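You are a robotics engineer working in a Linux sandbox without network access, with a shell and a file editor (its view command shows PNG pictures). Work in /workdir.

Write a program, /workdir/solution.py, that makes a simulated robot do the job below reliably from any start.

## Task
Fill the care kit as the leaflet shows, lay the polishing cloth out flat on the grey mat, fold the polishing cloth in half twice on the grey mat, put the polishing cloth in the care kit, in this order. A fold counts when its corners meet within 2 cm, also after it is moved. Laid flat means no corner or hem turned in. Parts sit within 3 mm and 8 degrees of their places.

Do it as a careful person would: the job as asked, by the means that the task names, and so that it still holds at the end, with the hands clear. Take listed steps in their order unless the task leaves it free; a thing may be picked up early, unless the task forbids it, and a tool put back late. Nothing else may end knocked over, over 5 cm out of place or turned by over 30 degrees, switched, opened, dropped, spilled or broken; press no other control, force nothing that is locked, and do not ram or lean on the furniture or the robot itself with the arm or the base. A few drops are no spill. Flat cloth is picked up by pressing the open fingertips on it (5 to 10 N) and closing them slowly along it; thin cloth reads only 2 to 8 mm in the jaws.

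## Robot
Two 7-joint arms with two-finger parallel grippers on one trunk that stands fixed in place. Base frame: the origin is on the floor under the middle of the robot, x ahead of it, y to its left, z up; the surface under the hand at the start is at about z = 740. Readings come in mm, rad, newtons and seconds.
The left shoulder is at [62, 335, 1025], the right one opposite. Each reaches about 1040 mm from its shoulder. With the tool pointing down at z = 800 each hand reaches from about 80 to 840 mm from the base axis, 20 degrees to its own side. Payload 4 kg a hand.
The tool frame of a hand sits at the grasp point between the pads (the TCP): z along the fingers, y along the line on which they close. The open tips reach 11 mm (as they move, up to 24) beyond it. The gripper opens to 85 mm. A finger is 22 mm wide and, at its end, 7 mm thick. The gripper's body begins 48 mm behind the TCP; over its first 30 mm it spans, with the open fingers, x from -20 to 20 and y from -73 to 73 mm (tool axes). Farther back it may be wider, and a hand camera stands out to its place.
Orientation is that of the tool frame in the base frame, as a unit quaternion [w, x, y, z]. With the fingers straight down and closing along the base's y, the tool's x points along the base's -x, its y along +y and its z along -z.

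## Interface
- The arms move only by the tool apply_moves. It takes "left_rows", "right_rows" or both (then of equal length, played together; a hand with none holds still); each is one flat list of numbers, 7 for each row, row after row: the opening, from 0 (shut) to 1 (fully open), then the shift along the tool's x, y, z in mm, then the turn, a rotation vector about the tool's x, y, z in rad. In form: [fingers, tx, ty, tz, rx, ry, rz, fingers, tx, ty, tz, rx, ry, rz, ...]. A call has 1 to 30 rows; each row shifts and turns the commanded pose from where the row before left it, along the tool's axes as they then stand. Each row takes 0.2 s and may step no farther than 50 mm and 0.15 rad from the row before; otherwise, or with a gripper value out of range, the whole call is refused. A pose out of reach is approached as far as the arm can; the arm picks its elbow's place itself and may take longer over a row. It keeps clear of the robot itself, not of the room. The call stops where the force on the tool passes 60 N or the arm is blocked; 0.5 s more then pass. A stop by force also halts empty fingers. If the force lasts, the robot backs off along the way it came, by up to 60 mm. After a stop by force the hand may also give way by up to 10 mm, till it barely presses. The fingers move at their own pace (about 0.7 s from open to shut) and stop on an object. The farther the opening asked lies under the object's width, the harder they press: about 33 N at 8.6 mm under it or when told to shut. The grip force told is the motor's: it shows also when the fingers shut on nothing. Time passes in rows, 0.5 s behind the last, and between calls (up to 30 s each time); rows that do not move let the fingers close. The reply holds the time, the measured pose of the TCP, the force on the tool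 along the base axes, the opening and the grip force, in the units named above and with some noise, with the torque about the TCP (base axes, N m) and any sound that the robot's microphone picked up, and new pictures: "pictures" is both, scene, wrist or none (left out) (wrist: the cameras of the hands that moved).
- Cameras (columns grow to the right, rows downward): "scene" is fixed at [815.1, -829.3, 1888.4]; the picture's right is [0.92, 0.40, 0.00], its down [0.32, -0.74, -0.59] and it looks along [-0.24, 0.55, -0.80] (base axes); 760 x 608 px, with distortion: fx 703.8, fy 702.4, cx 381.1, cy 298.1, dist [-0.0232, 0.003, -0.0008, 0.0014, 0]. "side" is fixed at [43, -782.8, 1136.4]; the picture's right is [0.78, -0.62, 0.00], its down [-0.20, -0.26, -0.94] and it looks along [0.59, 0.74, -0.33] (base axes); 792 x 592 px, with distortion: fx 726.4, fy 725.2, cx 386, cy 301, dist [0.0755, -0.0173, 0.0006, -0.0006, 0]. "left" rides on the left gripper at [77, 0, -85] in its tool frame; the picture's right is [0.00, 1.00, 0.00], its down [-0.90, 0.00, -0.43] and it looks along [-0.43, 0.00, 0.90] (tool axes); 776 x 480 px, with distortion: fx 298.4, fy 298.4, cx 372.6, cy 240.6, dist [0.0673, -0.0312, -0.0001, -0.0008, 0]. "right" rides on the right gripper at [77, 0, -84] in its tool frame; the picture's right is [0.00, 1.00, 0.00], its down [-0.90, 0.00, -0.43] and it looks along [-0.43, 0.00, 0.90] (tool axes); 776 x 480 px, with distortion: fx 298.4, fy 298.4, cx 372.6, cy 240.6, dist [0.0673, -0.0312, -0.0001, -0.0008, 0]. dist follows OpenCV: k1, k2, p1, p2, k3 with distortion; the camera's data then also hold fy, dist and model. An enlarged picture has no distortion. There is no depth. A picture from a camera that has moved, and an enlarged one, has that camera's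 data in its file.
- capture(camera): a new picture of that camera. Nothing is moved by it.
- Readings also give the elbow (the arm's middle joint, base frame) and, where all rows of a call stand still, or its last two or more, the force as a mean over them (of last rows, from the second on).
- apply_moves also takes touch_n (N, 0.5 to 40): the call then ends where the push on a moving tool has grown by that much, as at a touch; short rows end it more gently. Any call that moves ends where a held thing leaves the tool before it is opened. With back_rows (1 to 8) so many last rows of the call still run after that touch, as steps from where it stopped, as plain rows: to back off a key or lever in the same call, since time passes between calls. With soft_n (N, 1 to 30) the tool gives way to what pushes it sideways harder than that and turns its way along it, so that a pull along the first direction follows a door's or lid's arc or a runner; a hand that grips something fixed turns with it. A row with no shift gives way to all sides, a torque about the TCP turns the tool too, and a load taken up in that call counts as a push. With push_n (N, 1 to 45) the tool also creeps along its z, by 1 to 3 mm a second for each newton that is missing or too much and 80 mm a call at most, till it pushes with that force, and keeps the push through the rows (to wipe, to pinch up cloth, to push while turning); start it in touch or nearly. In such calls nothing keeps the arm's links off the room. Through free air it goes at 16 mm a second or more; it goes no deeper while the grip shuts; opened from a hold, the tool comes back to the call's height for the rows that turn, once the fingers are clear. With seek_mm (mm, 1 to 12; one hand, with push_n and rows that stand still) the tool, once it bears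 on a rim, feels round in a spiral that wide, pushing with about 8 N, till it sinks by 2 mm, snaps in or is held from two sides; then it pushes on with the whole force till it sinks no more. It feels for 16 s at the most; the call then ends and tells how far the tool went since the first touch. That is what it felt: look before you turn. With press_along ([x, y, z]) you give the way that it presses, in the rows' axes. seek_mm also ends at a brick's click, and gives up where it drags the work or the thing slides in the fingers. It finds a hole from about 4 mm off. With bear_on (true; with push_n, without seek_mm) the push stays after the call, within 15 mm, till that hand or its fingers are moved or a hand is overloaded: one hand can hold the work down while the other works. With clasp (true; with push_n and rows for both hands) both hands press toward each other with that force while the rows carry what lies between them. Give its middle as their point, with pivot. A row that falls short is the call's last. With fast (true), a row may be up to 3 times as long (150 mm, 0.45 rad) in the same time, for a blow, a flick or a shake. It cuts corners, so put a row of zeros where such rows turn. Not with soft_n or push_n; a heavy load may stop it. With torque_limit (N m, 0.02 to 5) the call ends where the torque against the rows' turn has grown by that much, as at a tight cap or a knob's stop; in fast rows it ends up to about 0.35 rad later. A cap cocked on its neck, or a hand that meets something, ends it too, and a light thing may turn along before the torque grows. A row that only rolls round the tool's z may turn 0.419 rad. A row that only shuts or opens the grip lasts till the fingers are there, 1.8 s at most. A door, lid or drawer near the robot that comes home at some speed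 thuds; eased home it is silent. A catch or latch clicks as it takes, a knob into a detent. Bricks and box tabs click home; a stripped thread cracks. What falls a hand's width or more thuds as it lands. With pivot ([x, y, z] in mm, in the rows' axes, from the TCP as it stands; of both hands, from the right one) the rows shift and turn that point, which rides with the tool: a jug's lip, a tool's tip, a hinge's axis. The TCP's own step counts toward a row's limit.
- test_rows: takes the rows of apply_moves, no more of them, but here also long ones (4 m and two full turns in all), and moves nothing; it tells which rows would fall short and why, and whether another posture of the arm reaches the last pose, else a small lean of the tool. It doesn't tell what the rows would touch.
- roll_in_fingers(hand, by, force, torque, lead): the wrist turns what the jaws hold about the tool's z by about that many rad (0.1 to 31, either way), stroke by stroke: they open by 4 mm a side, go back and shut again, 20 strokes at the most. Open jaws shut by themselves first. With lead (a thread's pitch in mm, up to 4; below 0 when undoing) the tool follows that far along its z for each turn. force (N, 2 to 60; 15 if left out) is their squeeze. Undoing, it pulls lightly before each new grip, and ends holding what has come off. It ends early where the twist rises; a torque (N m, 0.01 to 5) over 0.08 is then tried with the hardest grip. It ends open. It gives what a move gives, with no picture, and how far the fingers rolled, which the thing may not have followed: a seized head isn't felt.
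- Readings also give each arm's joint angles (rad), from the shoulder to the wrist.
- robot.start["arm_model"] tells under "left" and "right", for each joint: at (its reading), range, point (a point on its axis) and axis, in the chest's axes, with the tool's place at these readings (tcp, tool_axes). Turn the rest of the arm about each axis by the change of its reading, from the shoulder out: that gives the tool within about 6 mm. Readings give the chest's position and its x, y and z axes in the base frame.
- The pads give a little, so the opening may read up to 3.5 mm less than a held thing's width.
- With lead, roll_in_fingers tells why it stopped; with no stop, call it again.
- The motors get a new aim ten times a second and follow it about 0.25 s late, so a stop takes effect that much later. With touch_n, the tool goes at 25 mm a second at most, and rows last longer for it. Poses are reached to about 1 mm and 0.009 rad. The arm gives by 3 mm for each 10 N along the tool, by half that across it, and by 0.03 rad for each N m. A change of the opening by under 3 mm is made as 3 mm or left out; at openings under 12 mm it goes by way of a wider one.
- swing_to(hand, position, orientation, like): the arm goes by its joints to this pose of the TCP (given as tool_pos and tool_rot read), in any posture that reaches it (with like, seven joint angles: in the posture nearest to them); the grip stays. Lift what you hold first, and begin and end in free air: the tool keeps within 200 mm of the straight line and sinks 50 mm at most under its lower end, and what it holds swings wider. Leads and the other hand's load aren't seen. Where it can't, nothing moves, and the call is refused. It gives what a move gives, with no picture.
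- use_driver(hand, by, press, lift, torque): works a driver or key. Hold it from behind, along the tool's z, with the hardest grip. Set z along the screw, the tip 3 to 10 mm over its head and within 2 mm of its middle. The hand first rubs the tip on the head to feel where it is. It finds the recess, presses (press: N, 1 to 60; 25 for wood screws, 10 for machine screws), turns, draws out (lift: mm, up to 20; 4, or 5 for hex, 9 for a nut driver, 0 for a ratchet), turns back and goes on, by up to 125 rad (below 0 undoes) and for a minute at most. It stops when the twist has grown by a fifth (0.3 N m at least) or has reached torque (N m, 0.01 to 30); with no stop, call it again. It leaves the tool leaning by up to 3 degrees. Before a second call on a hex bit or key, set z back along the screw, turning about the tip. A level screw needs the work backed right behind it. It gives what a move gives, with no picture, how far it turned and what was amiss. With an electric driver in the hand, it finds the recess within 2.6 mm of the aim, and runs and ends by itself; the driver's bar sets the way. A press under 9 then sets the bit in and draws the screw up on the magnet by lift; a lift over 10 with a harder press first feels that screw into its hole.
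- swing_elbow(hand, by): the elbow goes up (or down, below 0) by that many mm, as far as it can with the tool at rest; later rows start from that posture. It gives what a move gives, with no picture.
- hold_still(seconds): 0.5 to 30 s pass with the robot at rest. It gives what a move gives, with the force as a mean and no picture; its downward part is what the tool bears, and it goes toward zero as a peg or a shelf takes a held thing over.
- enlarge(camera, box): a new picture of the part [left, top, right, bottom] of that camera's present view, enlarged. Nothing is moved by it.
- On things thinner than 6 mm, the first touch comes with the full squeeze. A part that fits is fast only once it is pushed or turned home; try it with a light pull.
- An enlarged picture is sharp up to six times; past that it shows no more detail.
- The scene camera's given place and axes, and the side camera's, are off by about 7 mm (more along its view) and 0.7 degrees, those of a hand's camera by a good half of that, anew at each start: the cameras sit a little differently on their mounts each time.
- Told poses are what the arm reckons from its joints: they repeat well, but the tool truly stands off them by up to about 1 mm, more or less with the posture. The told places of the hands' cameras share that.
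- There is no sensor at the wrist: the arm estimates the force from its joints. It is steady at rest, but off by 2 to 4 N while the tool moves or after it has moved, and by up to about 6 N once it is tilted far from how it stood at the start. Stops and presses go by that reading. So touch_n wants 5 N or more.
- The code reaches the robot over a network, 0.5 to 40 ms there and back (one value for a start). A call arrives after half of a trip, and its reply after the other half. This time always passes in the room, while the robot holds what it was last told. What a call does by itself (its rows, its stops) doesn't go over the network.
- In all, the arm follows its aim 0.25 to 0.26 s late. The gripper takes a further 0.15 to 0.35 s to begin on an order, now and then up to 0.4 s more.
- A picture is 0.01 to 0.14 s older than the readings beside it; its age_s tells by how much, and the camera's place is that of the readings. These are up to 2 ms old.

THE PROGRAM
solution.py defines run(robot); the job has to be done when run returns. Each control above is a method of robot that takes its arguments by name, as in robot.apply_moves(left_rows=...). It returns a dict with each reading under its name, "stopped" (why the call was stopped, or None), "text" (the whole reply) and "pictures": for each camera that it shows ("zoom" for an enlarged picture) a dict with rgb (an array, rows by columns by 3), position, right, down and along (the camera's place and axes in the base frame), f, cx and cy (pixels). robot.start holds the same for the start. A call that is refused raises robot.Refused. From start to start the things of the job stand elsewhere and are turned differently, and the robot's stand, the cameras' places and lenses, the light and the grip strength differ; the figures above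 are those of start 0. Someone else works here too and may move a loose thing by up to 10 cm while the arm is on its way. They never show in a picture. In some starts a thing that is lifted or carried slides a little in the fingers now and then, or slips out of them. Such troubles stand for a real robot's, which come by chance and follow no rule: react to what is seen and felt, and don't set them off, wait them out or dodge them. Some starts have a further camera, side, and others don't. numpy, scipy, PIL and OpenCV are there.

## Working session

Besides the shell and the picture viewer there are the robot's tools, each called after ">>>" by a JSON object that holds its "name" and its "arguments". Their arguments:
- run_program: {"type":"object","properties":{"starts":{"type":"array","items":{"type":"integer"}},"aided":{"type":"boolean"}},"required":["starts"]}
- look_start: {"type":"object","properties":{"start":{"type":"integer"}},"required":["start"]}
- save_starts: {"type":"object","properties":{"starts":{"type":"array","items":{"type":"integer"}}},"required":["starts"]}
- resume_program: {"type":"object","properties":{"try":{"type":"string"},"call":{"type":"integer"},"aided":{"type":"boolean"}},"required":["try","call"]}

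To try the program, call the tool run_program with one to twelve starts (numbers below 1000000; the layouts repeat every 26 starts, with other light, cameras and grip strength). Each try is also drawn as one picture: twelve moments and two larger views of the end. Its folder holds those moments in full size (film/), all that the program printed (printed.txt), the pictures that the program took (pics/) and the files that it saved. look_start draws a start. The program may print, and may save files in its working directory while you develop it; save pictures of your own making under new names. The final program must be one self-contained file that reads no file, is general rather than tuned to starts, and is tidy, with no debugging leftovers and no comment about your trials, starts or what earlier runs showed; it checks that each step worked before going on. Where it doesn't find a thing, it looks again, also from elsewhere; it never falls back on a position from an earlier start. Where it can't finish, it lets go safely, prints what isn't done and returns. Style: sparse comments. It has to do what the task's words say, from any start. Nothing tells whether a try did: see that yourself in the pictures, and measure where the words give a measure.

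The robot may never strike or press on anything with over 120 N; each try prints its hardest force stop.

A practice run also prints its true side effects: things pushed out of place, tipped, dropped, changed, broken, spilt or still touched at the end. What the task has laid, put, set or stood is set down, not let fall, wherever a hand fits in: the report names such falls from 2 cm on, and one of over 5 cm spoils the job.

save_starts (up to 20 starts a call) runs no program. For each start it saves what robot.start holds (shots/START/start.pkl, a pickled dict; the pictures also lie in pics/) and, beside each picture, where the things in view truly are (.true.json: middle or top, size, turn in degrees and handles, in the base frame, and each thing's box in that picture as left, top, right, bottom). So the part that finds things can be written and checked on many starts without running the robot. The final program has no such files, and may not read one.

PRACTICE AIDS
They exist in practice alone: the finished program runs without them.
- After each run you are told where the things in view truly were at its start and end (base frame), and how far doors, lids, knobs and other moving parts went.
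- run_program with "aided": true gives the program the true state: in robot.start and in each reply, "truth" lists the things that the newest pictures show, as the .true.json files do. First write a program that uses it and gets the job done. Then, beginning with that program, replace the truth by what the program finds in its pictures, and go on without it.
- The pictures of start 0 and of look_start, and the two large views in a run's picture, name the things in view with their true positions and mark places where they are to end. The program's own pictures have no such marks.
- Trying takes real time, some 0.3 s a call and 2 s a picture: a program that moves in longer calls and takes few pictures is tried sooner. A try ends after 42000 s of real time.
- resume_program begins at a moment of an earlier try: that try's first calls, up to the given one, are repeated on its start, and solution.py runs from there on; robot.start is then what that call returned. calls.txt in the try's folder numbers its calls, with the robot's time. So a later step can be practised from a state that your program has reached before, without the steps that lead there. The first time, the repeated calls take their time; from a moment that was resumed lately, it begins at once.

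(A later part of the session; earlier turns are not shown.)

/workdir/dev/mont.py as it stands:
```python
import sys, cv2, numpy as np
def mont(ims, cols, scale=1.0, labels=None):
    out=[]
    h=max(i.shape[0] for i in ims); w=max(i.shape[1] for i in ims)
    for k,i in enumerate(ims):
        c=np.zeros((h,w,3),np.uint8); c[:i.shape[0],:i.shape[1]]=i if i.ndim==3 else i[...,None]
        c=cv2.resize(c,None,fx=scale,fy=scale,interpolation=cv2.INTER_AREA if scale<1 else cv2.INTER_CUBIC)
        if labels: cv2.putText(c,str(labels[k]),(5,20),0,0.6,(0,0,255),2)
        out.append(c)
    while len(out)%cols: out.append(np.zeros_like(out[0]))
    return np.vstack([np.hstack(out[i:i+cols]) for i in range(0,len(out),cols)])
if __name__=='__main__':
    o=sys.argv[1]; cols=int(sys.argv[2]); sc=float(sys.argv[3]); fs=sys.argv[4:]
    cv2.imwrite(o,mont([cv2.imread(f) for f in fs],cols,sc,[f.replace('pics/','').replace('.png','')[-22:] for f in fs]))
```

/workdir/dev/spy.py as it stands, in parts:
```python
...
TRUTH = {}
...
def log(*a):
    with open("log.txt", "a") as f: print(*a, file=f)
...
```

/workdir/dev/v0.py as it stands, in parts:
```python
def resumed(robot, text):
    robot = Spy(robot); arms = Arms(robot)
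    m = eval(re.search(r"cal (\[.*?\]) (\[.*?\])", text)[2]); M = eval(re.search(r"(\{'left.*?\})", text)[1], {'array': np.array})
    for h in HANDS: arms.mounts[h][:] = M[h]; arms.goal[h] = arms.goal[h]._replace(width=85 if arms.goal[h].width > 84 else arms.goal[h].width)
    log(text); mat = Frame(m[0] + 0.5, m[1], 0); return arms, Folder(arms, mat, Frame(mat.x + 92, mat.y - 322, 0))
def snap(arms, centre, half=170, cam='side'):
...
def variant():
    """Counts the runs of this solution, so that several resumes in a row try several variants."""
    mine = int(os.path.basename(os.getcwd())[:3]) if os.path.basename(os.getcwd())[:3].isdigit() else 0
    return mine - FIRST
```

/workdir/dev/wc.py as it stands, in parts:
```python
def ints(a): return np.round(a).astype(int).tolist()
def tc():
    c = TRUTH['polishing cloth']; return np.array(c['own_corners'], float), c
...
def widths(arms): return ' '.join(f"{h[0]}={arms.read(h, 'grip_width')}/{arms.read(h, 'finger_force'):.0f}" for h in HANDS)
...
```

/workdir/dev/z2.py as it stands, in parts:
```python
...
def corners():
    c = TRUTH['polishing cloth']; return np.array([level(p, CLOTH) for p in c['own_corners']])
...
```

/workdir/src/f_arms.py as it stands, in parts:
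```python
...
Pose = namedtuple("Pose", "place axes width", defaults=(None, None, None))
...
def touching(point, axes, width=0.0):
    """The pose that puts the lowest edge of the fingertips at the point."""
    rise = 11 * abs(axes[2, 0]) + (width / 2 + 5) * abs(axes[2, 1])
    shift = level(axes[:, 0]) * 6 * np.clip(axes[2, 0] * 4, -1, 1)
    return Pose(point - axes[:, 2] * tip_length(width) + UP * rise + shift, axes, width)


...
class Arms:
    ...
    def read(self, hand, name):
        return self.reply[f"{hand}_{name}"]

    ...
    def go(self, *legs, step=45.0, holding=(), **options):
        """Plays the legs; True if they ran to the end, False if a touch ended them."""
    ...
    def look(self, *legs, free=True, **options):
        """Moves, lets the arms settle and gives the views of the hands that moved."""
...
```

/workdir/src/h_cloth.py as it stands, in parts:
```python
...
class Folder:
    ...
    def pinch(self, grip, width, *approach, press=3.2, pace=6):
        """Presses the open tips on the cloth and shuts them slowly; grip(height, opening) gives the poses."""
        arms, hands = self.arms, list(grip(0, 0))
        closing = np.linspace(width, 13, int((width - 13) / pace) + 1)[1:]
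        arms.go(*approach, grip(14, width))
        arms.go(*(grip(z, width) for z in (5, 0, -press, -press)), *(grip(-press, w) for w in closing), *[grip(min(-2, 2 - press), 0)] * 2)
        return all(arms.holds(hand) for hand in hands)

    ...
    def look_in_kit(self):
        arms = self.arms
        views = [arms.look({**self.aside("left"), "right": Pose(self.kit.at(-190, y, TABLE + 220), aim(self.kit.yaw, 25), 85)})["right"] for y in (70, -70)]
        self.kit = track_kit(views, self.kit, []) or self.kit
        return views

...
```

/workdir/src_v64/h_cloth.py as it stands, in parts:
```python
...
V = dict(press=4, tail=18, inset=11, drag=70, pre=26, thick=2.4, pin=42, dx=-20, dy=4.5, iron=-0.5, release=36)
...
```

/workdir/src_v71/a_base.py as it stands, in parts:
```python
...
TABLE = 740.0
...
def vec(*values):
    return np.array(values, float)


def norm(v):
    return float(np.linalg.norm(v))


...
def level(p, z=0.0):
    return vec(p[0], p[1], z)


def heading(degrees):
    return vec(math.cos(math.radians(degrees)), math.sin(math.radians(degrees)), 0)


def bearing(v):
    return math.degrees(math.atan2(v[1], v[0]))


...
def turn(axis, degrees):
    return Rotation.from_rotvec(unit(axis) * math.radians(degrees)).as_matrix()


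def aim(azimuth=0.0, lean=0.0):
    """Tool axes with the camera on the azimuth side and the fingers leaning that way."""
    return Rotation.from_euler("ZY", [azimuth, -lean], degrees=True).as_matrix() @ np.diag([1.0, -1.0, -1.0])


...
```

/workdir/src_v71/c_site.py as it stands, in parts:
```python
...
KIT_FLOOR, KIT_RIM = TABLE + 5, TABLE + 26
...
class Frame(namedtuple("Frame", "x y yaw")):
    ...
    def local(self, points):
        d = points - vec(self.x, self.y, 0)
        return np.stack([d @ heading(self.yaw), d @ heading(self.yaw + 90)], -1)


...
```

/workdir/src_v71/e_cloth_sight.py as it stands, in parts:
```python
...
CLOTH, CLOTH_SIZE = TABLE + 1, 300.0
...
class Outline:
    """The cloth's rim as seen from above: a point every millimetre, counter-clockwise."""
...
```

```bash
cd /workdir; ls -lt --time-style=+%d.%H:%M dev/*.py | awk '{print $6, $7, $5}' | grep -E "/(e|x|y|z|p|v|f)[0-9]" | tr '\n' ';'; echo; for v in 23 25 44 49 51 62 64; do echo "== v$v"; grep -A1 -n "def stow\|def fold_twice" src_v$v/*.py | grep '"""' | cut -d- -f3- ; done; tail -n 3 dev/e[1-9].py dev/e1[01].py | cut -c1-260
```

```text
30.14:35 dev/e12.py 4641;30.14:11 dev/e11.py 2141;30.13:51 dev/e10.py 4233;30.13:24 dev/e9.py 5281;30.10:25 dev/f1.py 3825;30.07:24 dev/e8.py 2304;30.02:05 dev/e7.py 1751;29.23:43 dev/e6.py 1610;29.22:06 dev/e5.py 1236;29.21:30 dev/e4.py 1713;29.20:06 dev/p6.py 1165;29.19:35 dev/p5.py 1078;29.19:34 dev/p4.py 865;29.19:31 dev/p1.py 945;29.19:30 dev/p3.py 476;29.19:29 dev/p2.py 1449;29.18:21 dev/e2.py 393;29.17:42 dev/e3.py 1440;29.16:33 dev/e1.py 1417;29.16:33 dev/v0.py 1261;29.14:52 dev/v1.py 139;29.14:52 dev/v2.py 1762;29.11:11 dev/z3.py 4802;29.10:25 dev/z2.py 10066;29.10:25 dev/z1.py 5272;29.10:15 dev/y2.py 702;29.10:12 dev/y1.py 3793;29.09:42 dev/x9.py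 7734;29.09:21 dev/x8.py 6941;29.08:42 dev/x7.py 932;29.08:28 dev/x6.py 7120;29.08:06 dev/x5.py 1792;29.07:40 dev/x4.py 6294;29.06:45 dev/x3.py 4392;29.06:31 dev/x2.py 1353;29.06:18 dev/x1.py 1445;
== v23
        """Gives the outline of the square.
        """Takes the open end, so that the corners stay together: one finger pins it, the other ploughs it up."""
== v25
        """Gives the outline of the square.
        """One finger of each hand pins the square while the other ploughs its folded edge up against it."""
== v44
        """Draws the strip within reach and lays its near end on the far one; gives the outline of the square."""
        """Hangs the square from its folded edge, which holds all layers, and draws it down into the kit."""
== v49
        """Draws the strip within reach and lays its near end on the far one; gives the outline of the square."""
        """Hangs the square from its folded edge, which holds all layers, and draws it down into the kit."""
== v51
        """Draws the strip within reach and lays its near end on the far one; gives the outline of the square."""
        """Hangs the square from its folded edge, which holds all layers, and draws it down into the kit."""
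== v62
        """Draws the strip within reach and lays its near end on the far one; gives the outline of the square."""
        """Hangs the square from its folded edge, which holds all layers, and draws it down into the kit."""
== v64
        """Draws the strip within reach and lays its near end on the far one; gives the outline of the square."""
        """Hangs the square from its folded edge, which holds all layers, and draws it down into the kit."""
==> dev/e1.py <==
    def grip(z, w): return {**L(pull, min(z, -press), w), **R(s, z, w)}
    f.pinch(grip, width)
    v = arms.look({h: Pose() for h in HANDS}, free=False); f.overhang([v["right"]], free + across * s, az)

==> dev/e2.py <==
    arms, f = resumed(robot, CAL); log(os.getcwd(), variant()); mat = f.mat
    v1 = [dict(sweep=58), dict(stop=-20), dict(iron=-1.5, stop=-3)][variant() % 3]; log(v1)
    sq = f.fold_twice(f.look(azimuth=20), **v1); log(ints(tc()[0])); snap(arms, level(sq.centre, CLOTH + 20), 110)

==> dev/e3.py <==
    arms.go(grip(-2, 0), grip(-2, 0)); say(arms, 'shut', 'right'); zoom(arms)
    arms.go({"right": Pose(width=12.5)}, {"right": Pose(width=0)}); say(arms, 'again', 'right'); zoom(arms)
    arms.go({"right": arms.moved("right", UP * 25)}, step=12, pictures="wrist"); say(arms, 'up', 'right'); zoom(arms); log(ints(tc()[0]))

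==> dev/e4.py <==
    arms.go(grip(-2, 0), grip(-2, 0)); tell(f, 'shut', C)
    arms.go({h: arms.moved(h, heading(frame.yaw) * 10 + UP * 45) for h in HANDS}, step=20); tell(f, 'up45', C + UP * 20)
    arms.go({h: arms.moved(h, heading(frame.yaw) * 30 + UP * 125) for h in HANDS}, step=30); tell(f, 'hang', C + UP * 95 + heading(frame.yaw) * 35, 120)

==> dev/e5.py <==
    arms.go({**at(start + length / 2, -depth), "rows": 3}); tell(f, 'half', C, 55)
    arms.go({**at(start + length, -depth), "rows": 3}); tell(f, 'end', C, 55)
    arms.go({**at(start + length, 40), "step": 14}); tell(f, 'up', C, 55)

==> dev/e6.py <==
    arms.go(*(at(-back, depth, w) for w in np.arange(50, 86, 5)), at(-back, depth, 85)); tell(f, 'wide', C)
    arms.go({**at(-back, 25, 85), 'step': 10}, at(-back, 90, 85)); tell(f, 'off', C)
    f.look({hand: arms.moved(hand, vec(0, SIDE[hand] * 40, 40)) for hand in HANDS}); tell(f, 'end', C)

==> dev/e7.py <==
    arms.go(*(grip(z, W) for z in (5, 0, -press, -press)), *(grip(-press, w) for w in ws), grip(-2, 0), grip(-2, 0)); tell(f, 'shut', C, 45)
    arms.go({h: arms.moved(h, heading(frame.yaw) * 40 + UP * 150) for h in HANDS}, step=30); tell(f, 'hang', C + UP * 135 + heading(frame.yaw) * 40, 45)
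VARIANTS = [(41, 55, 1.0, 4), (42, 56, 0.3, 4), (43.5, 57, 1.3, 4), (42, 56, -0.5, 4), (38, 56, 0.8, 4)]

==> dev/e8.py <==
        f.lay_square(f.kit.at(-192, 0, KIT_FLOOR + 1), f.kit.yaw, half, length, 30, 28, 45); arms.go(f.lifted(60), pictures='wrist'); tell(f, 'laid', tc()[0][2])
BASE = dict(pin=42, half=56, press=4, thick=0.8, pace=4, peel=0, a=4, b=16, end=2, look=0, lay=1)
VARIANTS = [dict(look=0), dict(press=7, end=5), dict(peel=18), dict(pace=2), dict(pin=28)]

==> dev/e9.py <==
    arms.go(out(-40, 130, 85)); f.look()
BASE = dict(deep=76, lane=13, span=48, crest=51, tail=35, **{'in': 16})
VARIANTS = [{}]

==> dev/e10.py <==
    arms.go(*(opened(-43, -0.5, w) for w in (*range(0, 86, 5), 85, 85)), {**opened(-43, 25, 85), "step": 10}, opened(-43, 90, 85)); tell('ironed', end.at(-60, 70), 120)
BASE = dict(lift=80, fore=6, lane=62, roll=25, z=9, w=55, own=38, tail=24, **{'in': 31})
VARIANTS = [{}]

==> dev/e11.py <==
    f.unpinch(lambda z, w: grip(z + 2, w, 80), 50); arms.go(grip(120, 60, 140), pictures='wrist'); tell('trailed', frame.at(0, 120, TABLE), 150)
BASE = dict()
VARIANTS = [{}]
```

```bash
cd /workdir; sed -n '1,/def plough/p' src_v71/h_cloth.py; diff -q src src_v71; diff src/f_arms.py src_v71/f_arms.py; cat src/e_cloth_sight.py; cat dev/t8.py dev/fake.py
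```

```text
# ---------------------------------------------------------------- handling the cloth

LEANING, UPRIGHT = {"left": 26, "right": 22}, {"left": 44, "right": 2}


def abreast(points, azimuth, tilt=0.0, width=0.0, leans=LEANING):
    """Both hands leaning toward each other, closing along the azimuth, tilted that way too."""
    return {hand: touching(point, turn(heading(azimuth - 90), tilt) @ aim(azimuth - 90 * SIDE[hand], leans[hand]), width)
            for hand, point in points.items()}


def either_side(centre, azimuth, half):
    return {hand: centre + heading(azimuth + 90) * SIDE[hand] * half for hand in HANDS}


class Folder:
    """A fold is made by pinching both ends of its line, lifting, and drawing the hanging halves down flat."""

    CORNER_PINCH, CORNER_TAIL = 38, 18

    def __init__(self, arms, mat, kit):
        self.arms, self.mat, self.kit = arms, mat, kit
        self.chance = np.random.default_rng(0)
        self.stage, self.slants = 0, []

    def look(self, *legs, azimuth=0.0):
        back = max(-120, 510 - self.mat.x)
        above = {hand: Pose(self.mat.at(back, SIDE[hand] * 115, TABLE + 260), aim(0, 22), 85) for hand in HANDS}
        views = self.arms.look(*legs, above)
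        self.arms.ease()
        return Outline(views.values(), self.mat.at(z=CLOTH + 1), azimuth)

    def on_mat(self, cloth):
        return abs(self.mat.local(cloth.points)).max() < MAT_HALF + 10

    def in_kit(self, cloth):
        x, y = self.kit.local(cloth.points).T
        return -260 < x.min() and x.max() < -INSERT_HALF[0] and abs(y).max() < INSERT_HALF[1]

    def aside(self, hand):
        return {hand: Pose(self.mat.at(-110, SIDE[hand] * 430, TABLE + 260), aim(0, 20), 85)}

    def lifted(self, height, hands=HANDS):
        return {hand: self.arms.moved(hand, UP * height) for hand in hands}

    def pinch(self, grip, width, *approach, press=3.2, pace=6):
        """Presses the open tips on the cloth and shuts them slowly; grip(height, opening) gives the poses."""
        arms, hands = self.arms, list(grip(0, 0))
        closing = np.linspace(width, 13, int((width - 13) / pace) + 1)[1:]
        arms.go(*approach, grip(14, width))
        arms.go(*(grip(z, width) for z in (5, 0, -press, -press)), *(grip(-press, w) for w in closing), *[grip(min(-2, 2 - press), 0)] * 2)
        return all(arms.holds(hand) for hand in hands)

    def plough(self, pins, azimuth, widths, thickness, leans, press, pace, again=False):
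Files src/f_arms.py and src_v71/f_arms.py differ
Files src/h_cloth.py and src_v71/h_cloth.py differ
171,172c171,172
<     def swing(self, hand, pose, like=EASY_JOINTS):
<         """Takes the arm to the pose in the posture nearest to those joint angles; False where it can't get there that way."""
---
>     def swing(self, hand, pose):
>         """Takes the arm to the pose in its easy posture; False where it can't get there that way."""
175c175
<             self.reply = self.robot.swing_to(hand=hand, position=pose.place.tolist(), orientation=[w, x, y, z], like=like)
---
>             self.reply = self.robot.swing_to(hand=hand, position=pose.place.tolist(), orientation=[w, x, y, z], like=EASY_JOINTS)
# ---------------------------------------------------------------- seeing the cloth

CLOTH, CLOTH_SIZE = TABLE + 1, 300.0

Tip = namedtuple("Tip", "place index angle inward")


def yellowness(rgb):
    return (rgb[..., :2].min(2) - rgb[..., 2]) / (rgb.max(2) + 10)


def cloth_mask(views, chart):
    """Where every view that has a clear look shows yellow."""
    least = np.full(chart.points.shape[:2], np.inf)
    for view in views:
        tone = view.sample(yellowness(cv2.GaussianBlur(view.rgb, (0, 0), 0.7)), chart.points)
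        least = np.minimum(least, np.where(view.sample(view.clear, chart.points) > 0.99, tone, np.inf))
    least[np.isinf(least)] = 0
    disc = cv2.getStructuringElement(cv2.MORPH_ELLIPSE, (11, 11))
    core = cv2.dilate(cv2.erode(np.uint8(least > 0.36), np.ones((3, 3))), disc, iterations=2)
    return cv2.morphologyEx(core & (least > 0.2), cv2.MORPH_CLOSE, disc)


class Outline:
    """The cloth's rim as seen from above: a point every millimetre, counter-clockwise."""

    def __init__(self, views, centre, azimuth=0.0):
        chart = Chart(centre, (340, 460), 1.0)
        mask = cloth_mask(views, chart)
        self.inside = chart.points[cv2.distanceTransform(mask, cv2.DIST_L2, 3) > 22] - UP
        rims = cv2.findContours(mask, cv2.RETR_EXTERNAL, cv2.CHAIN_APPROX_NONE)[0]
        rim = max(rims, key=cv2.contourArea, default=None)
        self.area = 0.0 if rim is None else cv2.contourArea(rim) / CLOTH_SIZE ** 2
        if self.area < 0.04:
            raise Trouble("the cloth is not to be seen")
        rim = ndimage.gaussian_filter1d(rim[:, 0].astype(float), 1.2, axis=0, mode="wrap")
        points = chart.place(rim[:, 1], rim[:, 0]) - UP
        if np.cross(points, np.roll(points, -1, 0))[:, 2].sum() < 0:
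            points = points[::-1]
        run = np.cumsum(np.linalg.norm(points - np.roll(points, 1, 0), axis=1))
        self.points = np.stack([np.interp(np.arange(int(run[-1])), run, p, period=run[-1]) for p in points.T], 1)
        self.centre = self.points.mean(0)

        # Sides and corners of the box-like shape, from the far left corner round by the left side.
        self.azimuth = azimuth + wrap(cv2.minAreaRect(self.points[:, :2].astype(np.float32))[2] - azimuth, 90)
        ends = [self.extreme(self.azimuth + 45 + 90 * k) for k in range(4)]
        self.corners = self.points[ends]
        self.sides = [self.between(a, b) for a, b in zip(ends, np.roll(ends, -1))]
        self.lengths = np.linalg.norm(self.corners - np.roll(self.corners, -1, 0), axis=1)

    def extreme(self, azimuth):
        return int(np.argmax(self.points @ heading(azimuth)))

    def along(self, index, steps):
        return unit(self.points[(index + steps) % len(self.points)] - self.points[index])

    def between(self, first, last):
        return np.roll(self.points, -first, 0)[:(last - first) % len(self.points) + 1]

    def middle(self, side):
        points = self.sides[side]
        return points[len(points) // 2]

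    def tips(self, scale=18):
        ahead, behind = (np.roll(self.points, s, 0) - self.points for s in (-scale, scale))
        angle = np.degrees(np.arctan2(np.cross(ahead, behind)[:, 2], (ahead * behind).sum(1))) % 360
        sharpest = ndimage.minimum_filter1d(angle, 2 * scale, mode="wrap")
        return [Tip(self.points[i], i, angle[i], unit(unit(ahead[i]) + unit(behind[i])))
                for i in np.flatnonzero((angle == sharpest) & (angle < 128))]

    def breadth(self, tip):
        """The angle that the rim makes well behind a tip; a corner that lies doubled is narrow."""
        ways = [self.points[(tip.index + 90 * s) % len(self.points)] - self.points[(tip.index + 15 * s) % len(self.points)] for s in (-1, 1)]
        return (bearing(ways[0]) - bearing(ways[1])) % 360

    def ends(self, ahead):
        """Left and right end of the far (1) or near (-1) edge; a ripple's tip stands out ahead, not aside."""
        return [self.points[self.extreme(self.azimuth + SIDE[hand] * (90 - 28 * ahead))] for hand in HANDS]

    def line(self, side):
        """A point on the side's middle part and the unit vector along it."""
        points = self.sides[side]
        points = points[len(points) // 5:len(points) - len(points) // 5]
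        return points.mean(0), unit(np.arange(len(points)) @ (points - points.mean(0)))

    def is_open(self):
        """All four corners are out; ripples may remain."""
        return self.area > 0.83 and self.lengths.min() > 225

    def is_sharp(self, corner):
        return any(tip.angle < 112 and norm(tip.place - self.corners[corner]) < 5 for tip in self.tips())

    def is_flat(self):
        return self.area > 0.92 and self.lengths.min() > 277 and all(map(self.is_sharp, range(4)))

    def is_strip(self):
        """Halves that miss each other make the shape longer or wider."""
        return self.area > 0.44 and 280 < self.lengths[::2].min() and (self.lengths < (313, 158, 313, 158)).all()

    def is_square(self):
        return 0.21 < self.area < 0.266 and 122 < self.lengths.min() and self.lengths.max() < 161


# dry run with made-up outlines: catches plain bugs and reach trouble
import sys,os; sys.path.insert(0,'/workdir/dev')
from fake import Fake
from truth import start
import inspect
os.makedirs('/tmp/start0',exist_ok=True); os.chdir('/tmp/start0'); open('log.txt','w')
exec(''.join(open('/workdir/src/'+f).read() for f in sorted(os.listdir('/workdir/src')) if f[0]<'i'))
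SHAPE=[None]
def cloth_mask(views,chart):
    fr,hx,hy=SHAPE[0]; x,y=np.moveaxis(fr.local(chart.points),-1,0); return np.uint8((abs(x)<hx)&(abs(y)<hy))
class F(Fake):
    def apply_moves(s,**k):
        for h in HANDS:
            rows=k.get(h+'_rows')
            if not rows: continue
            p=np.array(s.r[h+'_tool_pos']); q=s.r[h+'_tool_rot']; A=Rotation.from_quat([*q[1:],q[0]]); L=[]
            for w in np.reshape(rows,(-1,7)):
                p=p+A.apply(w[1:4]); A=A*Rotation.from_rotvec(w[4:]); L.append(stretch(h,Pose(p,A.as_matrix())))
            if max(L)>712 or min(L)<280: print('   reach',h,int(min(L)),int(max(L)),[f.function for f in inspect.stack()[2:5]])
        k.pop('pictures',None); return Fake.apply_moves(s,**k)
Arms.look=lambda self,*legs,free=True,**o:(self.go(*legs,**o),{h:None for h in HANDS})[1]
Arms.ease=lambda self:None
track_kit=lambda v,k,e:k
def rec(f,mx,my):
    look=f.look; shapes=[(Frame(mx-70,my,0),60,130),(Frame(mx-70,my+60,0),40,190),(Frame(mx-70,my+110,0),40,200),(Frame(mx-130,my,45),150,150)]
    def fake(*a,**k):
        if shapes: SHAPE[0]=shapes.pop(0)
        return look(*a,**k)
    SHAPE[0]=(Frame(*f.kit.at(-160)[:2],0),74,74); c=look(); f.look=fake
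    try: f.shake_out(c)
    except Trouble as e: print('   rec',repr(e),len(shapes))
    f.look=look
Arms.holds=lambda s,h:True
for mx in (565,615,665,715):
  for my in (-60,-10,40,90):
    print(mx,my); rb=F(start(0)); arms=Arms(rb); mat=Frame(mx,my,0); kit=Frame(mx+92,my-322,0); f=Folder(arms,mat,kit)
    for h in HANDS: arms.swing(h,Pose(vec(520,SIDE[h]*230,1000),aim(0,28)))
    SHAPE[0]=(Frame(mx,my,0),135,140); cloth=f.look(); f.flatten(cloth); f.look(); f.tug(cloth,1); f.look(); f.tug(cloth,-1); [f.brush(cloth,k) for k in range(4)]; rec(f,mx,my)
    for sg in (1,-1):
        Outline.breadth=lambda s,t,sg=sg: 70-np.sign(t.place[1]-s.centre[1])*sg
        SHAPE[0]=(Frame(mx,my,0),135,140); f.slants=[0,0]; f.smooth=lambda c:c; f.flatten(f.look())
        SHAPE[0]=(Frame(mx-60,my+30,f.slants[-1]),140,140); c=f.look(); t=f.best_edge(c,-f.slants[-1]); print('   next',sg,t and int(bearing(t['left'].place-t['right'].place)-90))
        if t: f.flatten(c)
    SHAPE[0]=(Frame(mx,my,0),148,148); cloth=f.look()
    az=np.interp(mx,(565,615),(11,20)); e=vec(mx-np.interp(mx,(565,615),(30,43))-8,np.clip(70,my+60,my+120),0)+heading(az-90)*70
    SHAPE[0]=(Frame(*e[:2],az),150,74); strip=f.fold_once(cloth); ok=f.reached(2,strip)
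    SHAPE[0]=(Frame(np.clip(540,mx-160,mx-75)+45,my+20,0),74,74); sq=f.fold_twice(strip); ok2=f.reached(3,sq)
    SHAPE[0]=(Frame(*kit.at(-160)[:2],0),74,74); r=f.stow(sq); print('  t',rb.r['t'],ok,ok2,f.reached(4,r))
"""Kinematic stand-in for the robot, to catch plain bugs before a run."""
import sys,os,pickle,numpy as np
from scipy.spatial.transform import Rotation as R
sys.path.insert(0,'/workdir/dev')
class Fake:
    class Refused(Exception): pass
    def __init__(s,start):
        s.start=start; s.r=dict(start); s.rows=0; s.calls=0; s.script=[]
    def apply_moves(s,left_rows=None,right_rows=None,**k):
        r=dict(s.r); s.calls+=1
        if left_rows and right_rows: assert len(left_rows)==len(right_rows)
        for h,rows in(('left',left_rows),('right',right_rows)):
            if not rows: continue
            rows=np.array(rows).reshape(-1,7); assert 1<=len(rows)<=30 and np.isfinite(rows).all(); n=len(rows)
            p=np.array(r[h+'_tool_pos']); q=r[h+'_tool_rot']; A=R.from_quat([*q[1:],q[0]])
            for w in rows:
                assert np.linalg.norm(w[1:4])<=50 and np.linalg.norm(w[4:])<=.15
                p=p+A.apply(w[1:4]); A=A*R.from_rotvec(w[4:])
            q=A.as_quat(); r[h+'_tool_pos']=p.tolist(); r[h+'_tool_rot']=[q[3],*q[:3]]; r[h+'_grip_width']=max(2.4,w[0]*85)
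        r['t']=round(r['t']+n*.2+.5,1); r['stopped']=None; r['text']=''; r['pictures']={}
        if k.get('pictures'): r['pictures']=s.script.pop(0) if s.script else s.last
        if r['pictures']: s.last=r['pictures']
        s.r=r; return r
    def swing_to(s,hand,position,orientation,like):
        r=dict(s.r); r[hand+'_tool_pos']=position; r[hand+'_tool_rot']=orientation; r['text']=''; r['pictures']={}; s.r=r; return r
```

```bash
cd /workdir; cat src/a_base.py; for s in 508 513; do echo == $s; tail -n +2 runs/072_start$s/log.txt | awk '/fold_once/{p=1} p' | cut -c1-200; done; for s in 504 502; do echo == $s; tail -n +2 runs/071_start$s/log.txt | awk '/fold_once/{p=1} p' | cut -c1-200 | head -20; done; grep -n "INSERT\|KIT_" src/c_site.py | head -20
```

```text
"""Fill the care kit, spread the polishing cloth, fold it twice and lay it in the kit."""
import contextlib
import math
import re
from collections import namedtuple

import cv2
import numpy as np
from scipy import ndimage
from scipy.optimize import least_squares, minimize
from scipy.spatial.transform import Rotation

HANDS = ("left", "right")
SIDE = {"left": 1, "right": -1}
TABLE = 740.0
UP = np.array([0.0, 0.0, 1.0])


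class Trouble(Exception):
    """A step that could not be done."""


def vec(*values):
    return np.array(values, float)


def norm(v):
    return float(np.linalg.norm(v))


def unit(v):
    return v / max(norm(v), 1e-9)


def level(p, z=0.0):
    return vec(p[0], p[1], z)


def heading(degrees):
    return vec(math.cos(math.radians(degrees)), math.sin(math.radians(degrees)), 0)


def bearing(v):
    return math.degrees(math.atan2(v[1], v[0]))


def wrap(angle, period=360):
    return (angle + period / 2) % period - period / 2


def turn(axis, degrees):
    return Rotation.from_rotvec(unit(axis) * math.radians(degrees)).as_matrix()


def aim(azimuth=0.0, lean=0.0):
    """Tool axes with the camera on the azimuth side and the fingers leaning that way."""
    return Rotation.from_euler("ZY", [azimuth, -lean], degrees=True).as_matrix() @ np.diag([1.0, -1.0, -1.0])


def tip_length(width):
    return math.sqrt(57.15 ** 2 - (width / 2 - 6) ** 2) - 32.83


def circle(count):
    angles = np.arange(count) * 2 * math.pi / count
    return np.stack([np.cos(angles), np.sin(angles), np.zeros(count)], 1)


== 508
[17] t=59.1 fold_once
   pinch 42 l=2.5/5 r=2.9/7
  [23] see A=0.551 L=[300, 158, 298, 166] tips=[109, 95, 98, 95, 114] T [[397, -27], [425, -76], [717, -33], [689, 10]] open=0.57 top=762 max=320
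[23] t=83.0 fold_twice
   pinch 58 l=3.6/3 r=4.0/4
    bare 0.00 l=3.6/4 r=4.0/4 [[395, -18, 741], [459, -68, 740], [710, -39, 748], [688, 10, 741]]
    tail [ 609. -105.   -2.] l=2.1/30 r=2.5/30 [[462, 77, 788], [470, -71, 849], [627, -102, 751], [621, -26, 741]]
    ironed l=85.1/0 r=85.1/1 [[629, -23, 743], [633, -101, 760], [640, -109, 742], [628, -27, 741]]
  [34] see A=0.315 L=[144, 190, 149, 179] tips=[101, 94, 113, 106] T [[636, -33], [628, -92], [640, -107], [628, -27]] open=0.33 top=760 max=81
    above l=56.0/2 r=84.7/0 [-0.8, 2.5, 7.4] [[0, 0, 0], [0, 0, 0], [0, 0, 0], [0, 0, 0]]
    pressed l=59.7/12 r=84.7/0 [-6.8, 10.4, 33.4] [[0, 0, 0], [0, 0, 0], [0, 0, 0], [0, 0, 0]]
    w 43 l=45.6/8 r=84.7/0 [-4.5, 2.4, 29.9] [[0, 0, 0], [0, 0, 0], [0, 0, 0], [0, 0, 0]]
    <42> stopped in row 2 (left hand): the held thing left the tool; the commanded pose is now the measured one
    w 30 l=28.9/2 r=84.7/0 [-1.9, -0.6, 7.1] [[1, 0, 0], [0, 0, 1], [0, 0, 0], [0, 0, 0]]
    w 22 l=18.8/1 r=84.7/0 [-2.5, 0.7, 5.4] [[0, 0, 0], [-1, -1, 0], [-1, -1, 0], [0, 0, 0]]
    w 13 l=11.2/0 r=84.7/0 [-2.1, -0.3, 5.1] [[0, 0, 0], [-1, -2, 0], [-1, -1, 0], [0, 0, 0]]
    shut l=2.9/8 r=84.7/0 [-1.6, 0.4, 4.6] [[2, 0, 0], [1, -2, 0], [2, -1, 0], [1, 1, 0]]
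    lift l=2.9/7 r=84.7/0 [-0.8, -1.2, -1.4] [[2, 0, 0], [1, -2, 1], [2, -1, 0], [1, 1, 0]]
    opened l=56.0/0 r=84.7/0 [0.8, 0.8, -0.8] [[-13, -14, 0], [-21, -15, 1], [-17, -14, 0], [0, 0, 1]]
== 513
[23] t=86.9 fold_once
   pinch 42 l=2.0/30 r=6.8/12
  [30] see A=0.467 L=[277, 151, 292, 143] tips=[112, 111, 100, 76] T [[524, -88], [516, -76], [802, 9], [796, 37]] open=0.5 top=759 max=302
[30] t=121.3 fold_twice
   pinch 58 l=2.8/30 r=3.2/3
    bare 0.00 l=2.8/29 r=3.2/4 [[564, -79, 742], [559, -64, 743], [798, 4, 748], [796, 37, 741]]
    tail [653. -66.   3.] l=2.4/30 r=3.2/4 [[525, -87, 854], [524, -71, 855], [670, -64, 748], [677, -35, 741]]
    ironed l=85.2/0 r=85.2/0 [[681, -69, 741], [688, -49, 741], [672, -74, 741], [679, -38, 740]]
  [40] see A=0.256 L=[137, 148, 142, 155] tips=[104, 122, 104, 115] T [[680, -68], [687, -50], [672, -72], [679, -38]] open=0.27 top=766 max=35
   pinch 56 l=7.6/13 r=7.6/16
  [47] see A=0.253 L=[135, 145, 130, 152] tips=[118, 104, 118] T [[683, -67], [693, -49], [676, -74], [698, -23]] open=0.27 top=763 max=56
    CYCLE [[-16, -14], [-13, -14], [-15, -17]]
   pinch 56 l=6.0/8 r=7.2/12
    <51> right hand out of reach, approached as far as the arm can: row 4 (row 4: joint 4 at its end (1 is at the shoulder); short by 5.0 mm and 0.0 rad)
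  [54] see A=0.245 L=[128, 147, 116, 160] tips=[126, 104, 111, 106, 118] T [[679, -70], [698, -45], [679, -72], [696, -17]] open=0.26 top=767 max=58
    CYCLE [[-2, -9], [7, -2], [5, -4]]
   pinch 56 l=7.2/10 r=6.4/10
    <58> right hand out of reach, approached as far as the arm can: row 4 (row 4: joint 4 at its end (1 is at the shoulder); short by 10.0 mm and 0.017 rad)
  [62] see A=0.242 L=[127, 145, 113, 157] tips=[121, 104, 114, 110, 127] T [[673, -78], [696, -54], [676, -79], [696, -27]] open=0.26 top=770 max=56
    CYCLE [[-6, 2], [-2, 1], [-3, 3]]
== 504
[85] t=268.8 fold_once
   pinch 42 l=1.9/42 r=1.9/42
  [91] see A=0.490 L=[303, 147, 297, 146] tips=[87, 99, 89, 92] T [[471, -115], [470, -116], [749, -9], [749, -8]] open=0.51 top=752 max=299
   reached 2 True
[91] t=294.2 fold_twice
   pinch 58 l=1.6/42 r=2.9/42
    bare 0.00 l=1.6/42 r=2.9/42 [[511, -101, 742], [510, -100, 745], [747, -15, 743], [749, -7, 741]]
    tail [650. -66.   2.] l=1.6/41 r=2.9/42 [[524, -86, 854], [523, -85, 857], [673, -63, 743], [676, -56, 741]]
    ironed l=85.2/0 r=85.2/1 [[671, -64, 741], [649, -64, 743], [677, -69, 740], [679, -59, 740]]
  [102] see A=0.260 L=[157, 150, 144, 144] tips=[107, 108, 89, 113] T [[660, -71], [647, -65], [677, -71], [680, -60]] open=0.28 top=761 max=33
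   reached 3 True
[102] t=336.9 stow
   pinch 56 l=4.8/8 r=7.6/18
    shut l=4.8/8 r=7.6/18 [[662, -72, 759], [650, -66, 746], [677, -73, 743], [680, -62, 741]]
      F [[-3.4, -3.3, 9.7], [-4.0, -1.1, 10.5]]
    hang l=4.3/7 r=6.8/14 [[635, -70, 788], [631, -50, 785], [609, -65, 757], [604, -41, 742]]
  [114] see A=0.271 L=[155, 151, 142, 157] tips=[123, 98, 91, 108] T [[619, -453], [617, -433], [645, -447], [619, -401]] open=0.28 top=771 max=53
   reached 4 False
   reached 3 False
[114] t=371.1 flatten
== 502
[133] t=402.2 fold_once
   pinch 42 l=2.0/32 r=2.0/32
  [139] see A=0.488 L=[301, 147, 300, 145] tips=[91, 97, 92, 93] T [[520, -107], [517, -105], [801, -1], [798, -3]] open=0.51 top=751 max=302
   reached 2 True
[139] t=423.0 fold_twice
   pinch 58 l=4.1/4 r=7.6/14
    bare 0.00 l=4.1/3 r=7.6/14 [[557, -95, 741], [555, -88, 741], [798, -8, 743], [798, -3, 741]]
    tail [655. -89.  -9.] l=1.3/32 r=7.1/13 [[442, -1, 741], [522, -80, 852], [679, -92, 742], [707, -42, 742]]
    ironed l=85.5/1 r=85.3/0 [[553, 37, 752], [682, -72, 742], [692, -99, 742], [724, -48, 743]]
  [150] see A=0.283 L=[144, 158, 156, 153] tips=[97, 93, 125, 104, 98, 118] T [[551, 38], [712, -83], [692, -99], [724, -48]] open=0.3 top=771 max=201
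   reached 3 False
   reached 2 False
[150] t=464.0 flatten
[150] t=464.0 shake_out
   pinch 38 l=3.6/5 r=85.3/0
[153] t=478.0 trail
  [158] see A=0.388 L=[148, 298, 147, 145] tips=[98, 120, 94, 120] T [[555, -73], [652, 104], [521, 160], [617, 2]] open=0.41 top=772 max=235
   pinch 38 l=3.2/6 r=85.3/0
[161] t=510.6 trail
  [166] see A=0.557 L=[139, 322, 132, 301] tips=[91, 117, 83, 118] T [[629, -32], [575, 119], [592, 373], [606, 179]] open=0.58 top=769 max=407
4:INSERT_TOP, INSERT_HALF = TABLE + 20, (38.0, 108.0)
5:KIT_FLOOR, KIT_RIM = TABLE + 5, TABLE + 26
44:    x, y = np.mgrid[-90:INSERT_HALF[0] + 25:cell, -INSERT_HALF[1] - 24:INSERT_HALF[1] + 25:cell]
45:    model = np.float32((abs(x) < INSERT_HALF[0]) & (abs(y) < INSERT_HALF[1]))
46:    model[(x > INSERT_HALF[0] + 6) | (abs(y) > INSERT_HALF[1] + 6)] = 0.7
52:        chart = Chart(level(near, INSERT_TOP), (half[0] + 90, half[1] + 132), cell, yaw)
71:    points, normals = [along + vec(-INSERT_HALF[0], 0, 0)], [np.tile(vec(1, 0, 0), (len(along), 1))]
75:    return np.vstack(points) + UP * INSERT_TOP, np.vstack(normals)
```

```bash
cd /workdir; cp -r src src_v79; for s in 509 511; do tail -n +2 runs/072_start$s/log.txt | awk '/fold_twice/{p=1} p' | cut -c1-200 | head -9; sed -n 38,70p runs/072_start$s/calls.txt | cut -c1-110; done; cat dev/spy.py | head -60
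```

```text
[26] t=104.0 fold_twice
   pinch 58 l=2.2/43 r=2.9/43
    bare 0.00 l=2.2/43 r=2.9/43 [[448, -82, 741], [447, -79, 743], [696, -41, 742], [699, -30, 741]]
    tail [603. -73.  -1.] l=2.2/43 r=2.9/43 [[475, -85, 852], [475, -82, 854], [624, -74, 742], [627, -64, 741]]
    ironed l=85.7/1 r=85.7/2 [[641, -75, 745], [632, -71, 742], [634, -82, 743], [636, -69, 741]]
  [37] see A=0.246 L=[143, 152, 138, 143] tips=[111, 114, 105] T [[641, -74], [633, -72], [633, -82], [635, -70]] open=0.26 top=762 max=12
    above l=55.1/0 r=85.3/0 [-0.4, -1.1, 0.0] [[0, 0, 0], [0, 0, 0], [0, 0, 0], [0, 0, 0]]
    pressed l=55.4/1 r=85.3/0 [-1.4, -0.6, 7.5] [[0, 0, 0], [0, 0, 0], [0, 0, 0], [0, 0, 0]]
    w 43 l=43.2/2 r=85.3/0 [-4.0, -1.1, 6.1] [[-2, -1, 1], [-1, 0, 0], [0, -1, 0], [0, 0, 0]]
38 147.9 s apply_moves
39 153.1 s apply_moves
40 153.2 s enlarge
41 154.5 s apply_moves
42 154.6 s enlarge
43 155.9 s apply_moves
44 155.9 s enlarge
45 157.3 s apply_moves
46 157.3 s enlarge
47 159.0 s apply_moves
48 159.0 s enlarge
49 160.2 s apply_moves
50 160.2 s enlarge
51 161.9 s apply_moves
52 161.9 s enlarge
53 162.9 s apply_moves
54 162.9 s enlarge
55 164.1 s apply_moves
56 166.8 s apply_moves
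57 166.8 s enlarge
[26] t=94.4 fold_twice
   pinch 58 l=4.8/5 r=2.9/28
    bare 0.00 l=4.8/5 r=2.9/28 [[510, -92, 747], [509, -90, 744], [747, -6, 745], [751, -2, 741]]
    tail [656. -56.   4.] l=1.6/28 r=2.9/28 [[524, -84, 859], [524, -82, 855], [674, -51, 745], [679, -48, 741]]
    ironed l=85.2/0 r=85.5/2 [[685, -47, 742], [677, -50, 741], [678, -55, 741], [681, -50, 740]]
  [37] see A=0.239 L=[144, 147, 136, 138] tips=[110, 114, 103, 113] T [[680, -53], [676, -53], [677, -57], [681, -51]] open=0.25 top=764 max=7
   pinch 56 l=4.0/4 r=7.2/16
  [44] see A=0.239 L=[135, 148, 134, 150] tips=[105, 91, 106] T [[675, -69], [673, -66], [673, -70], [684, -57]] open=0.25 top=765 max=17
    CYCLE [[-8, -10], [-6, -7], [-7, -7]]
38 138.1 s apply_moves
39 142.3 s apply_moves
40 144.2 s apply_moves
41 146.5 s apply_moves
42 150.8 s apply_moves
43 153.6 s apply_moves
44 156.9 s apply_moves
45 161.2 s apply_moves
46 165.5 s apply_moves
47 167.3 s apply_moves
48 169.3 s apply_moves
49 172.8 s apply_moves
50 175.5 s apply_moves
51 178.8 s apply_moves
52 183.6 s apply_moves
53 187.8 s apply_moves
54 189.7 s apply_moves
55 191.3 s apply_moves
56 195.0 s apply_moves
57 197.5 s apply_moves
58 200.8 s apply_moves
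# ---- development only
import os, pickle, time
TRUTH = {}
np.set_printoptions(precision=1, suppress=True, linewidth=200)
def log(*a):
    with open("log.txt", "a") as f: print(*a, file=f)
def startno(): return int(re.search(r"start(\d+)", os.getcwd())[1])
def say(arms, tag, *hands):
    r = arms.reply
    log(f"[{arms.robot.n}] t={r['t']} {tag}", *[f"| {h[0]} p={r[h+'_tool_pos']} F={r[h+'_contact_force']} w={r[h+'_grip_width']} gf={r[h+'_finger_force']}" for h in hands])
def snap(arms, centre, half=170):
    c = arms.robot.start['pictures'].get('side')
    if c is None: return
    d = centre - c["position"]; z = d @ c["along"]; u, v = c["cx"] + c["f"] * d @ c["right"] / z, c["cy"] + c["f"] * d @ c["down"] / z
    k = half * c["f"] / z; H, W = c["rgb"].shape[:2]
    try: arms.robot.enlarge(camera='side', box=[int(max(0, u - k)), int(max(0, v - k * .78)), int(min(W, u + k)), int(min(H, v + k * .78))])
    except Exception as e: log('snap', e)
class Spy:
    def __init__(self, robot): self.robot, self.start, self.n, self.Refused = robot, robot.start, 0, robot.Refused; self.note(robot.start, 'start')
    def note(self, r, name):
        for t in r.get("truth") or []: TRUTH[t["name"] + ("_top" if "top" in t else "")] = t
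        extra = [l[:260] for l in r["text"].split("\n") if not l.startswith(("left_", "right_", "chest", "t:")) and "joints allow" not in l and l.strip() and name not in ('start', 'enlarge', 'capture')]
        if extra: log(f"    <{self.n}>", *extra)
        if r.get("pictures") and name != 'enlarge':
            slim = {k: v for k, v in r.items() if k != 'pictures'}
            slim['pictures'] = {c: {k: v for k, v in p.items() if k != 'rgb'} for c, p in r['pictures'].items()}
            pickle.dump((slim, dict(TRUTH)), open(f"r{self.n:03d}.pkl", "wb"))
    def __getattr__(self, name):
        def call(**kw):
            r = getattr(self.robot, name)(**kw); self.n += 1; self.note(r, name); return r
        return call
```

```bash
cd /workdir; cp src_v71/h_cloth.py src_v71/f_arms.py src/; cat > dev/e13.py <<'E'
def run(robot):
    arms, f = resumed(robot, CAL); V = {**BASE, **VARIANTS[variant() % len(VARIANTS)]}; log(os.getcwd(), V); mat, kit = f.mat, f.kit
    sq = f.look()
    T, E = sq.corners[2], sq.corners[0]; d0 = bearing(E - T); log(ints(T), d0)
    def tell(tag, centre=None):
        C = tc()[0]
        log(f'[{arms.robot.n}]', tag, widths(arms), arms.read('right', 'contact_force'), ints(C), 'rel3', ints((C - C[3])[:3, :2]), 'max', int(max(norm(a - b) for a in C for b in C)), [t['centre'] for n, t in TRUTH.items() if n == 'care kit'])
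    def watch(p, az=-80): return {'left': Pose(level(p, TABLE + 190) - heading(az) * 250, aim(az, 62), 85)}
    def at(point, d, z, w=0, tilt=0):
        return {'right': touching(level(point, CLOTH + z), turn(heading(d - 90), tilt) @ aim(d - 90, V['lean']), w)}
    pin = T + heading(d0) * V['pin']; W = V['pin'] + 14
    def grip(z, w, pin=pin, d=d0, floor=0): return at(pin - heading(d) * w / 2, d, z + floor, w, math.degrees(math.asin(V['thick'] / (max(w, 14) + 6))))
    arms.go({**grip(90, W), **watch(T + vec(0, 30, 0))})
    f.pinch(grip, W, grip(45, W), press=V['press'], pace=3); arms.robot.capture(camera='left'); tell('shut')
    H = V['h']; way = kit.at(-140, 95) - pin
    pts = [(pin - heading(d0) * 35, d0, 18), (pin - heading(d0) * 45 - heading(d0 + 40) * 40, d0 + 12, 38), (kit.at(-140, 125), 82, H), (kit.at(-138, 55), 86, H), (kit.at(-136, -15), 88, H - 5), (kit.at(-165, -55), 76, 36), (kit.at(-187, -78), 66, 14)]
    for i, (p, d, z) in enumerate(pts):
        arms.go({**at(p, d, z), **watch(level(p) + vec(0, 30, 0))}, step=V['step'], pictures='wrist'); tell(f'p{i}')
        if i in (2, 3, 4, 6): snap(arms, level(p, TABLE + 20) + vec(0, 80, 0), 150)
    pin2 = kit.at(-185, -74)
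    arms.go({**grip(3, 0, pin2, 66, 5), 'step': 6}, *(grip(1, w, pin2, 66, 5) for w in (0, 8, 16, 24, 32, 32, 32)), {**grip(40, 32, pin2, 66, 5), 'step': 10}, grip(140, 60, pin2, 66, 5), pictures='wrist'); tell('free')
    snap(arms, kit.at(-150, 0, TABLE + 10), 150)
    o = Outline(f.look_in_kit(), kit.at(-150, 0, KIT_FLOOR + 2), kit.yaw); tell('end'); log(ints(kit.local(o.corners)), o.area, o.lengths)
BASE = dict(pin=40, thick=1.5, press=5, lean=6, h=52, step=15)
VARIANTS = [{}]
E
dev/mkr.sh 072_start511 dev/e13.py; ls runs/072_start511/pics | head -4
```

```text
NO ATTRIBUTE CORNER_PINCH 1231
NO ATTRIBUTE CORNER_PINCH 1300
NO ATTRIBUTE CORNER_PINCH 1307
NO ATTRIBUTE CELL 381
NO ATTRIBUTE CELL 384
NO ATTRIBUTE HALF 385
NO ATTRIBUTE CORNER_TAIL 1234
NO ATTRIBUTE CORNER_PINCH 1307
NO ATTRIBUTE HALF 396
NO ATTRIBUTE CORNER_TAIL 1191
NO ATTRIBUTE CORNER_PINCH 1191
NO ATTRIBUTE HALF 386
000_left.json
000_left.png
000_right.json
000_right.png
```

>>> {"name": "resume_program", "arguments": {"try": "072_start511", "call": 37, "aided": true}}

```text
start 511: the program ran to its end; ended at 163 s after 21 calls; force stops 0; side effects: none; picture: runs/080_start511/film.png
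truly, at the start (base frame, mm): link tube middle [686.0, 222.0, 769.0], turned 158.0 degrees; cleaner bottle middle [581.0, 389.0, 776.0], turned -152.0 degrees; polish tin middle [730.0, 382.0, 754.0], turned 118.0 degrees; black loupe middle [576.0, 208.0, 757.0], turned 110.0 degrees; polishing cloth middle [648.0, 27.0, 748.0], its own corners [[529.0, 46.0, 741.0], [479.0, -32.0, 745.0], [747.0, -57.0, 741.0], [745.0, 183.0, 742.0]], 44% lying open; grey mat top [615.0, -10.0, 740.0], turned -90.0 degrees; care kit top [557.0, -332.0, 745.0], turned -90.0 degrees; care kit middle [595.0, -332.0, 753.0], turned -90.0 degrees
truly, at the end (base frame, mm): link tube middle [686.0, 222.0, 769.0], turned 158.0 degrees; cleaner bottle middle [581.0, 389.0, 776.0], turned -152.0 degrees; polish tin middle [730.0, 382.0, 754.0], turned 118.0 degrees; black loupe middle [576.0, 208.0, 757.0], turned 110.0 degrees; polishing cloth middle [539.0, -355.0, 749.0], its own corners [[628.0, -402.0, 752.0], [626.0, -400.0, 749.0], [630.0, -400.0, 748.0], [631.0, -387.0, 746.0]], 26% lying open; grey mat top [615.0, -10.0, 740.0], turned -90.0 degrees; care kit top [555.0, -341.0, 745.0], turned -89.0 degrees; care kit middle [593.0, -340.0, 753.0], turned -89.0 degrees; steel clamp nut middle [478.0, -694.0, 755.0], turned -90.0 degrees; tool rest middle [545.0, -716.0, 765.0], turned -90.0 degrees; clamp board middle [512.0, -716.0, 753.0], turned -90.0 degrees; brass bearing cap middle [618.0, -720.0, 752.0], turned -90.0 degrees; steel clamp nut middle [478.0, -738.0, 755.0], turned -90.0 degrees; brass bearing cap middle [618.0, -776.0, 752.0], turned -90.0 degrees; headstock middle [690.0, -748.0, 769.0], turned -90.0 degrees
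```

```bash
cd /workdir; tail -n +2 runs/080_start511/log.txt | cut -c1-260; ls runs/080_start511/pics | grep png | tr '\n' ' '
```

```text
/workdir/runs/080_start511 {'pin': 40, 'thick': 1.5, 'press': 5, 'lean': 6, 'h': 52, 'step': 15}
  [1] see A=0.240 L=[144, 148, 132, 143] tips=[110, 114, 103, 110] T [[680, -53], [676, -53], [677, -57], [681, -51]] open=0.25 top=764 max=7
[547, -72, 741] 50.940039829533404
   pinch 54 l=85.2/0 r=3.6/4
[5] shut l=85.2/0 r=3.6/4 [-3.0, -2.8, 6.7] [[679, -55, 749], [675, -54, 744], [676, -58, 743], [680, -53, 741]] rel3 [[-1, -2], [-5, -1], [-4, -5]] max 8 [[595.0, -332.0, 753.0]]
[6] p0 l=85.2/0 r=3.6/5 [-1.9, -1.8, -1.6] [[657, -83, 749], [654, -82, 744], [657, -83, 743], [661, -75, 741]] rel3 [[-4, -8], [-7, -7], [-4, -8]] max 12 [[595.0, -332.0, 753.0]]
[7] p1 l=85.2/0 r=3.6/5 [-0.3, -0.8, -0.3] [[647, -117, 749], [643, -116, 744], [647, -118, 743], [650, -108, 741]] rel3 [[-3, -9], [-7, -8], [-3, -10]] max 12 [[595.0, -332.0, 753.0]]
[8] p2 l=85.2/0 r=3.6/5 [-0.4, -2.0, -0.2] [[662, -180, 748], [659, -181, 744], [663, -181, 744], [662, -170, 741]] rel3 [[0, -10], [-3, -11], [1, -11]] max 12 [[595.0, -332.0, 753.0]]
[11] p3 l=85.2/0 r=3.6/5 [-0.1, -0.1, -0.8] [[664, -230, 774], [661, -229, 770], [665, -227, 769], [661, -213, 766]] rel3 [[3, -17], [0, -16], [4, -14]] max 19 [[595.0, -332.0, 753.0]]
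[13] p4 l=85.2/0 r=3.6/4 [0.4, -1.3, -0.9] [[665, -314, 752], [662, -313, 748], [666, -312, 747], [663, -296, 746]] rel3 [[2, -18], [-1, -17], [3, -16]] max 19 [[595.0, -332.0, 753.0]]
[15] p5 l=85.2/0 r=3.6/5 [-0.2, -1.8, -0.9] [[644, -369, 752], [642, -367, 748], [646, -367, 747], [647, -350, 746]] rel3 [[-3, -19], [-5, -17], [-1, -17]] max 20 [[595.0, -332.0, 753.0]]
[16] p6 l=85.2/0 r=3.6/5 [-1.6, -1.1, 0.0] [[627, -400, 752], [625, -397, 748], [629, -397, 747], [632, -381, 746]] rel3 [[-5, -19], [-7, -16], [-3, -16]] max 20 [[595.0, -332.0, 753.0]]
[18] free l=85.2/0 r=60.5/0 [-0.4, 0.2, -1.8] [[628, -402, 752], [626, -400, 749], [630, -400, 748], [631, -387, 746]] rel3 [[-3, -15], [-5, -13], [-1, -13]] max 16 [[593.0, -340.0, 753.0]]
[21] end l=85.2/0 r=85.2/0 [-0.4, -0.4, -1.3] [[628, -402, 752], [626, -400, 749], [630, -400, 748], [631, -387, 746]] rel3 [[-3, -15], [-5, -13], [-1, -13]] max 16 [[593.0, -340.0, 753.0]]
[[-124, 75], [-259, 19], [-206, -110], [-78, -69]] 0.2487111111111111 [146.8 139.4 134.4 150.6]
056_left.png 056_right.png 061_left.png 062_left.png 062_right.png 063_left.png 063_right.png 064_left.png 064_right.png 065_side.png 066_zoom.png 067_left.png 067_right.png 068_zoom.png 069_left.png 069_right.png 071_zoom.png 072_left.png 072_right.png 073_left.png 073_right.png 074_zoom.png 075_right.png 076_zoom.png 077_left.png 077_right.png 079_left.png 079_right.png 
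```

```bash
cd /workdir; p=runs/080_start511/pics; python dev/mont.py view/a.png 3 0.8 $p/061_left.png $p/062_left.png $p/064_left.png $p/066_zoom.png $p/067_left.png $p/068_zoom.png $p/069_left.png $p/071_zoom.png $p/073_left.png $p/074_zoom.png $p/076_zoom.png $p/079_right.png
```

```text
(no output)
```

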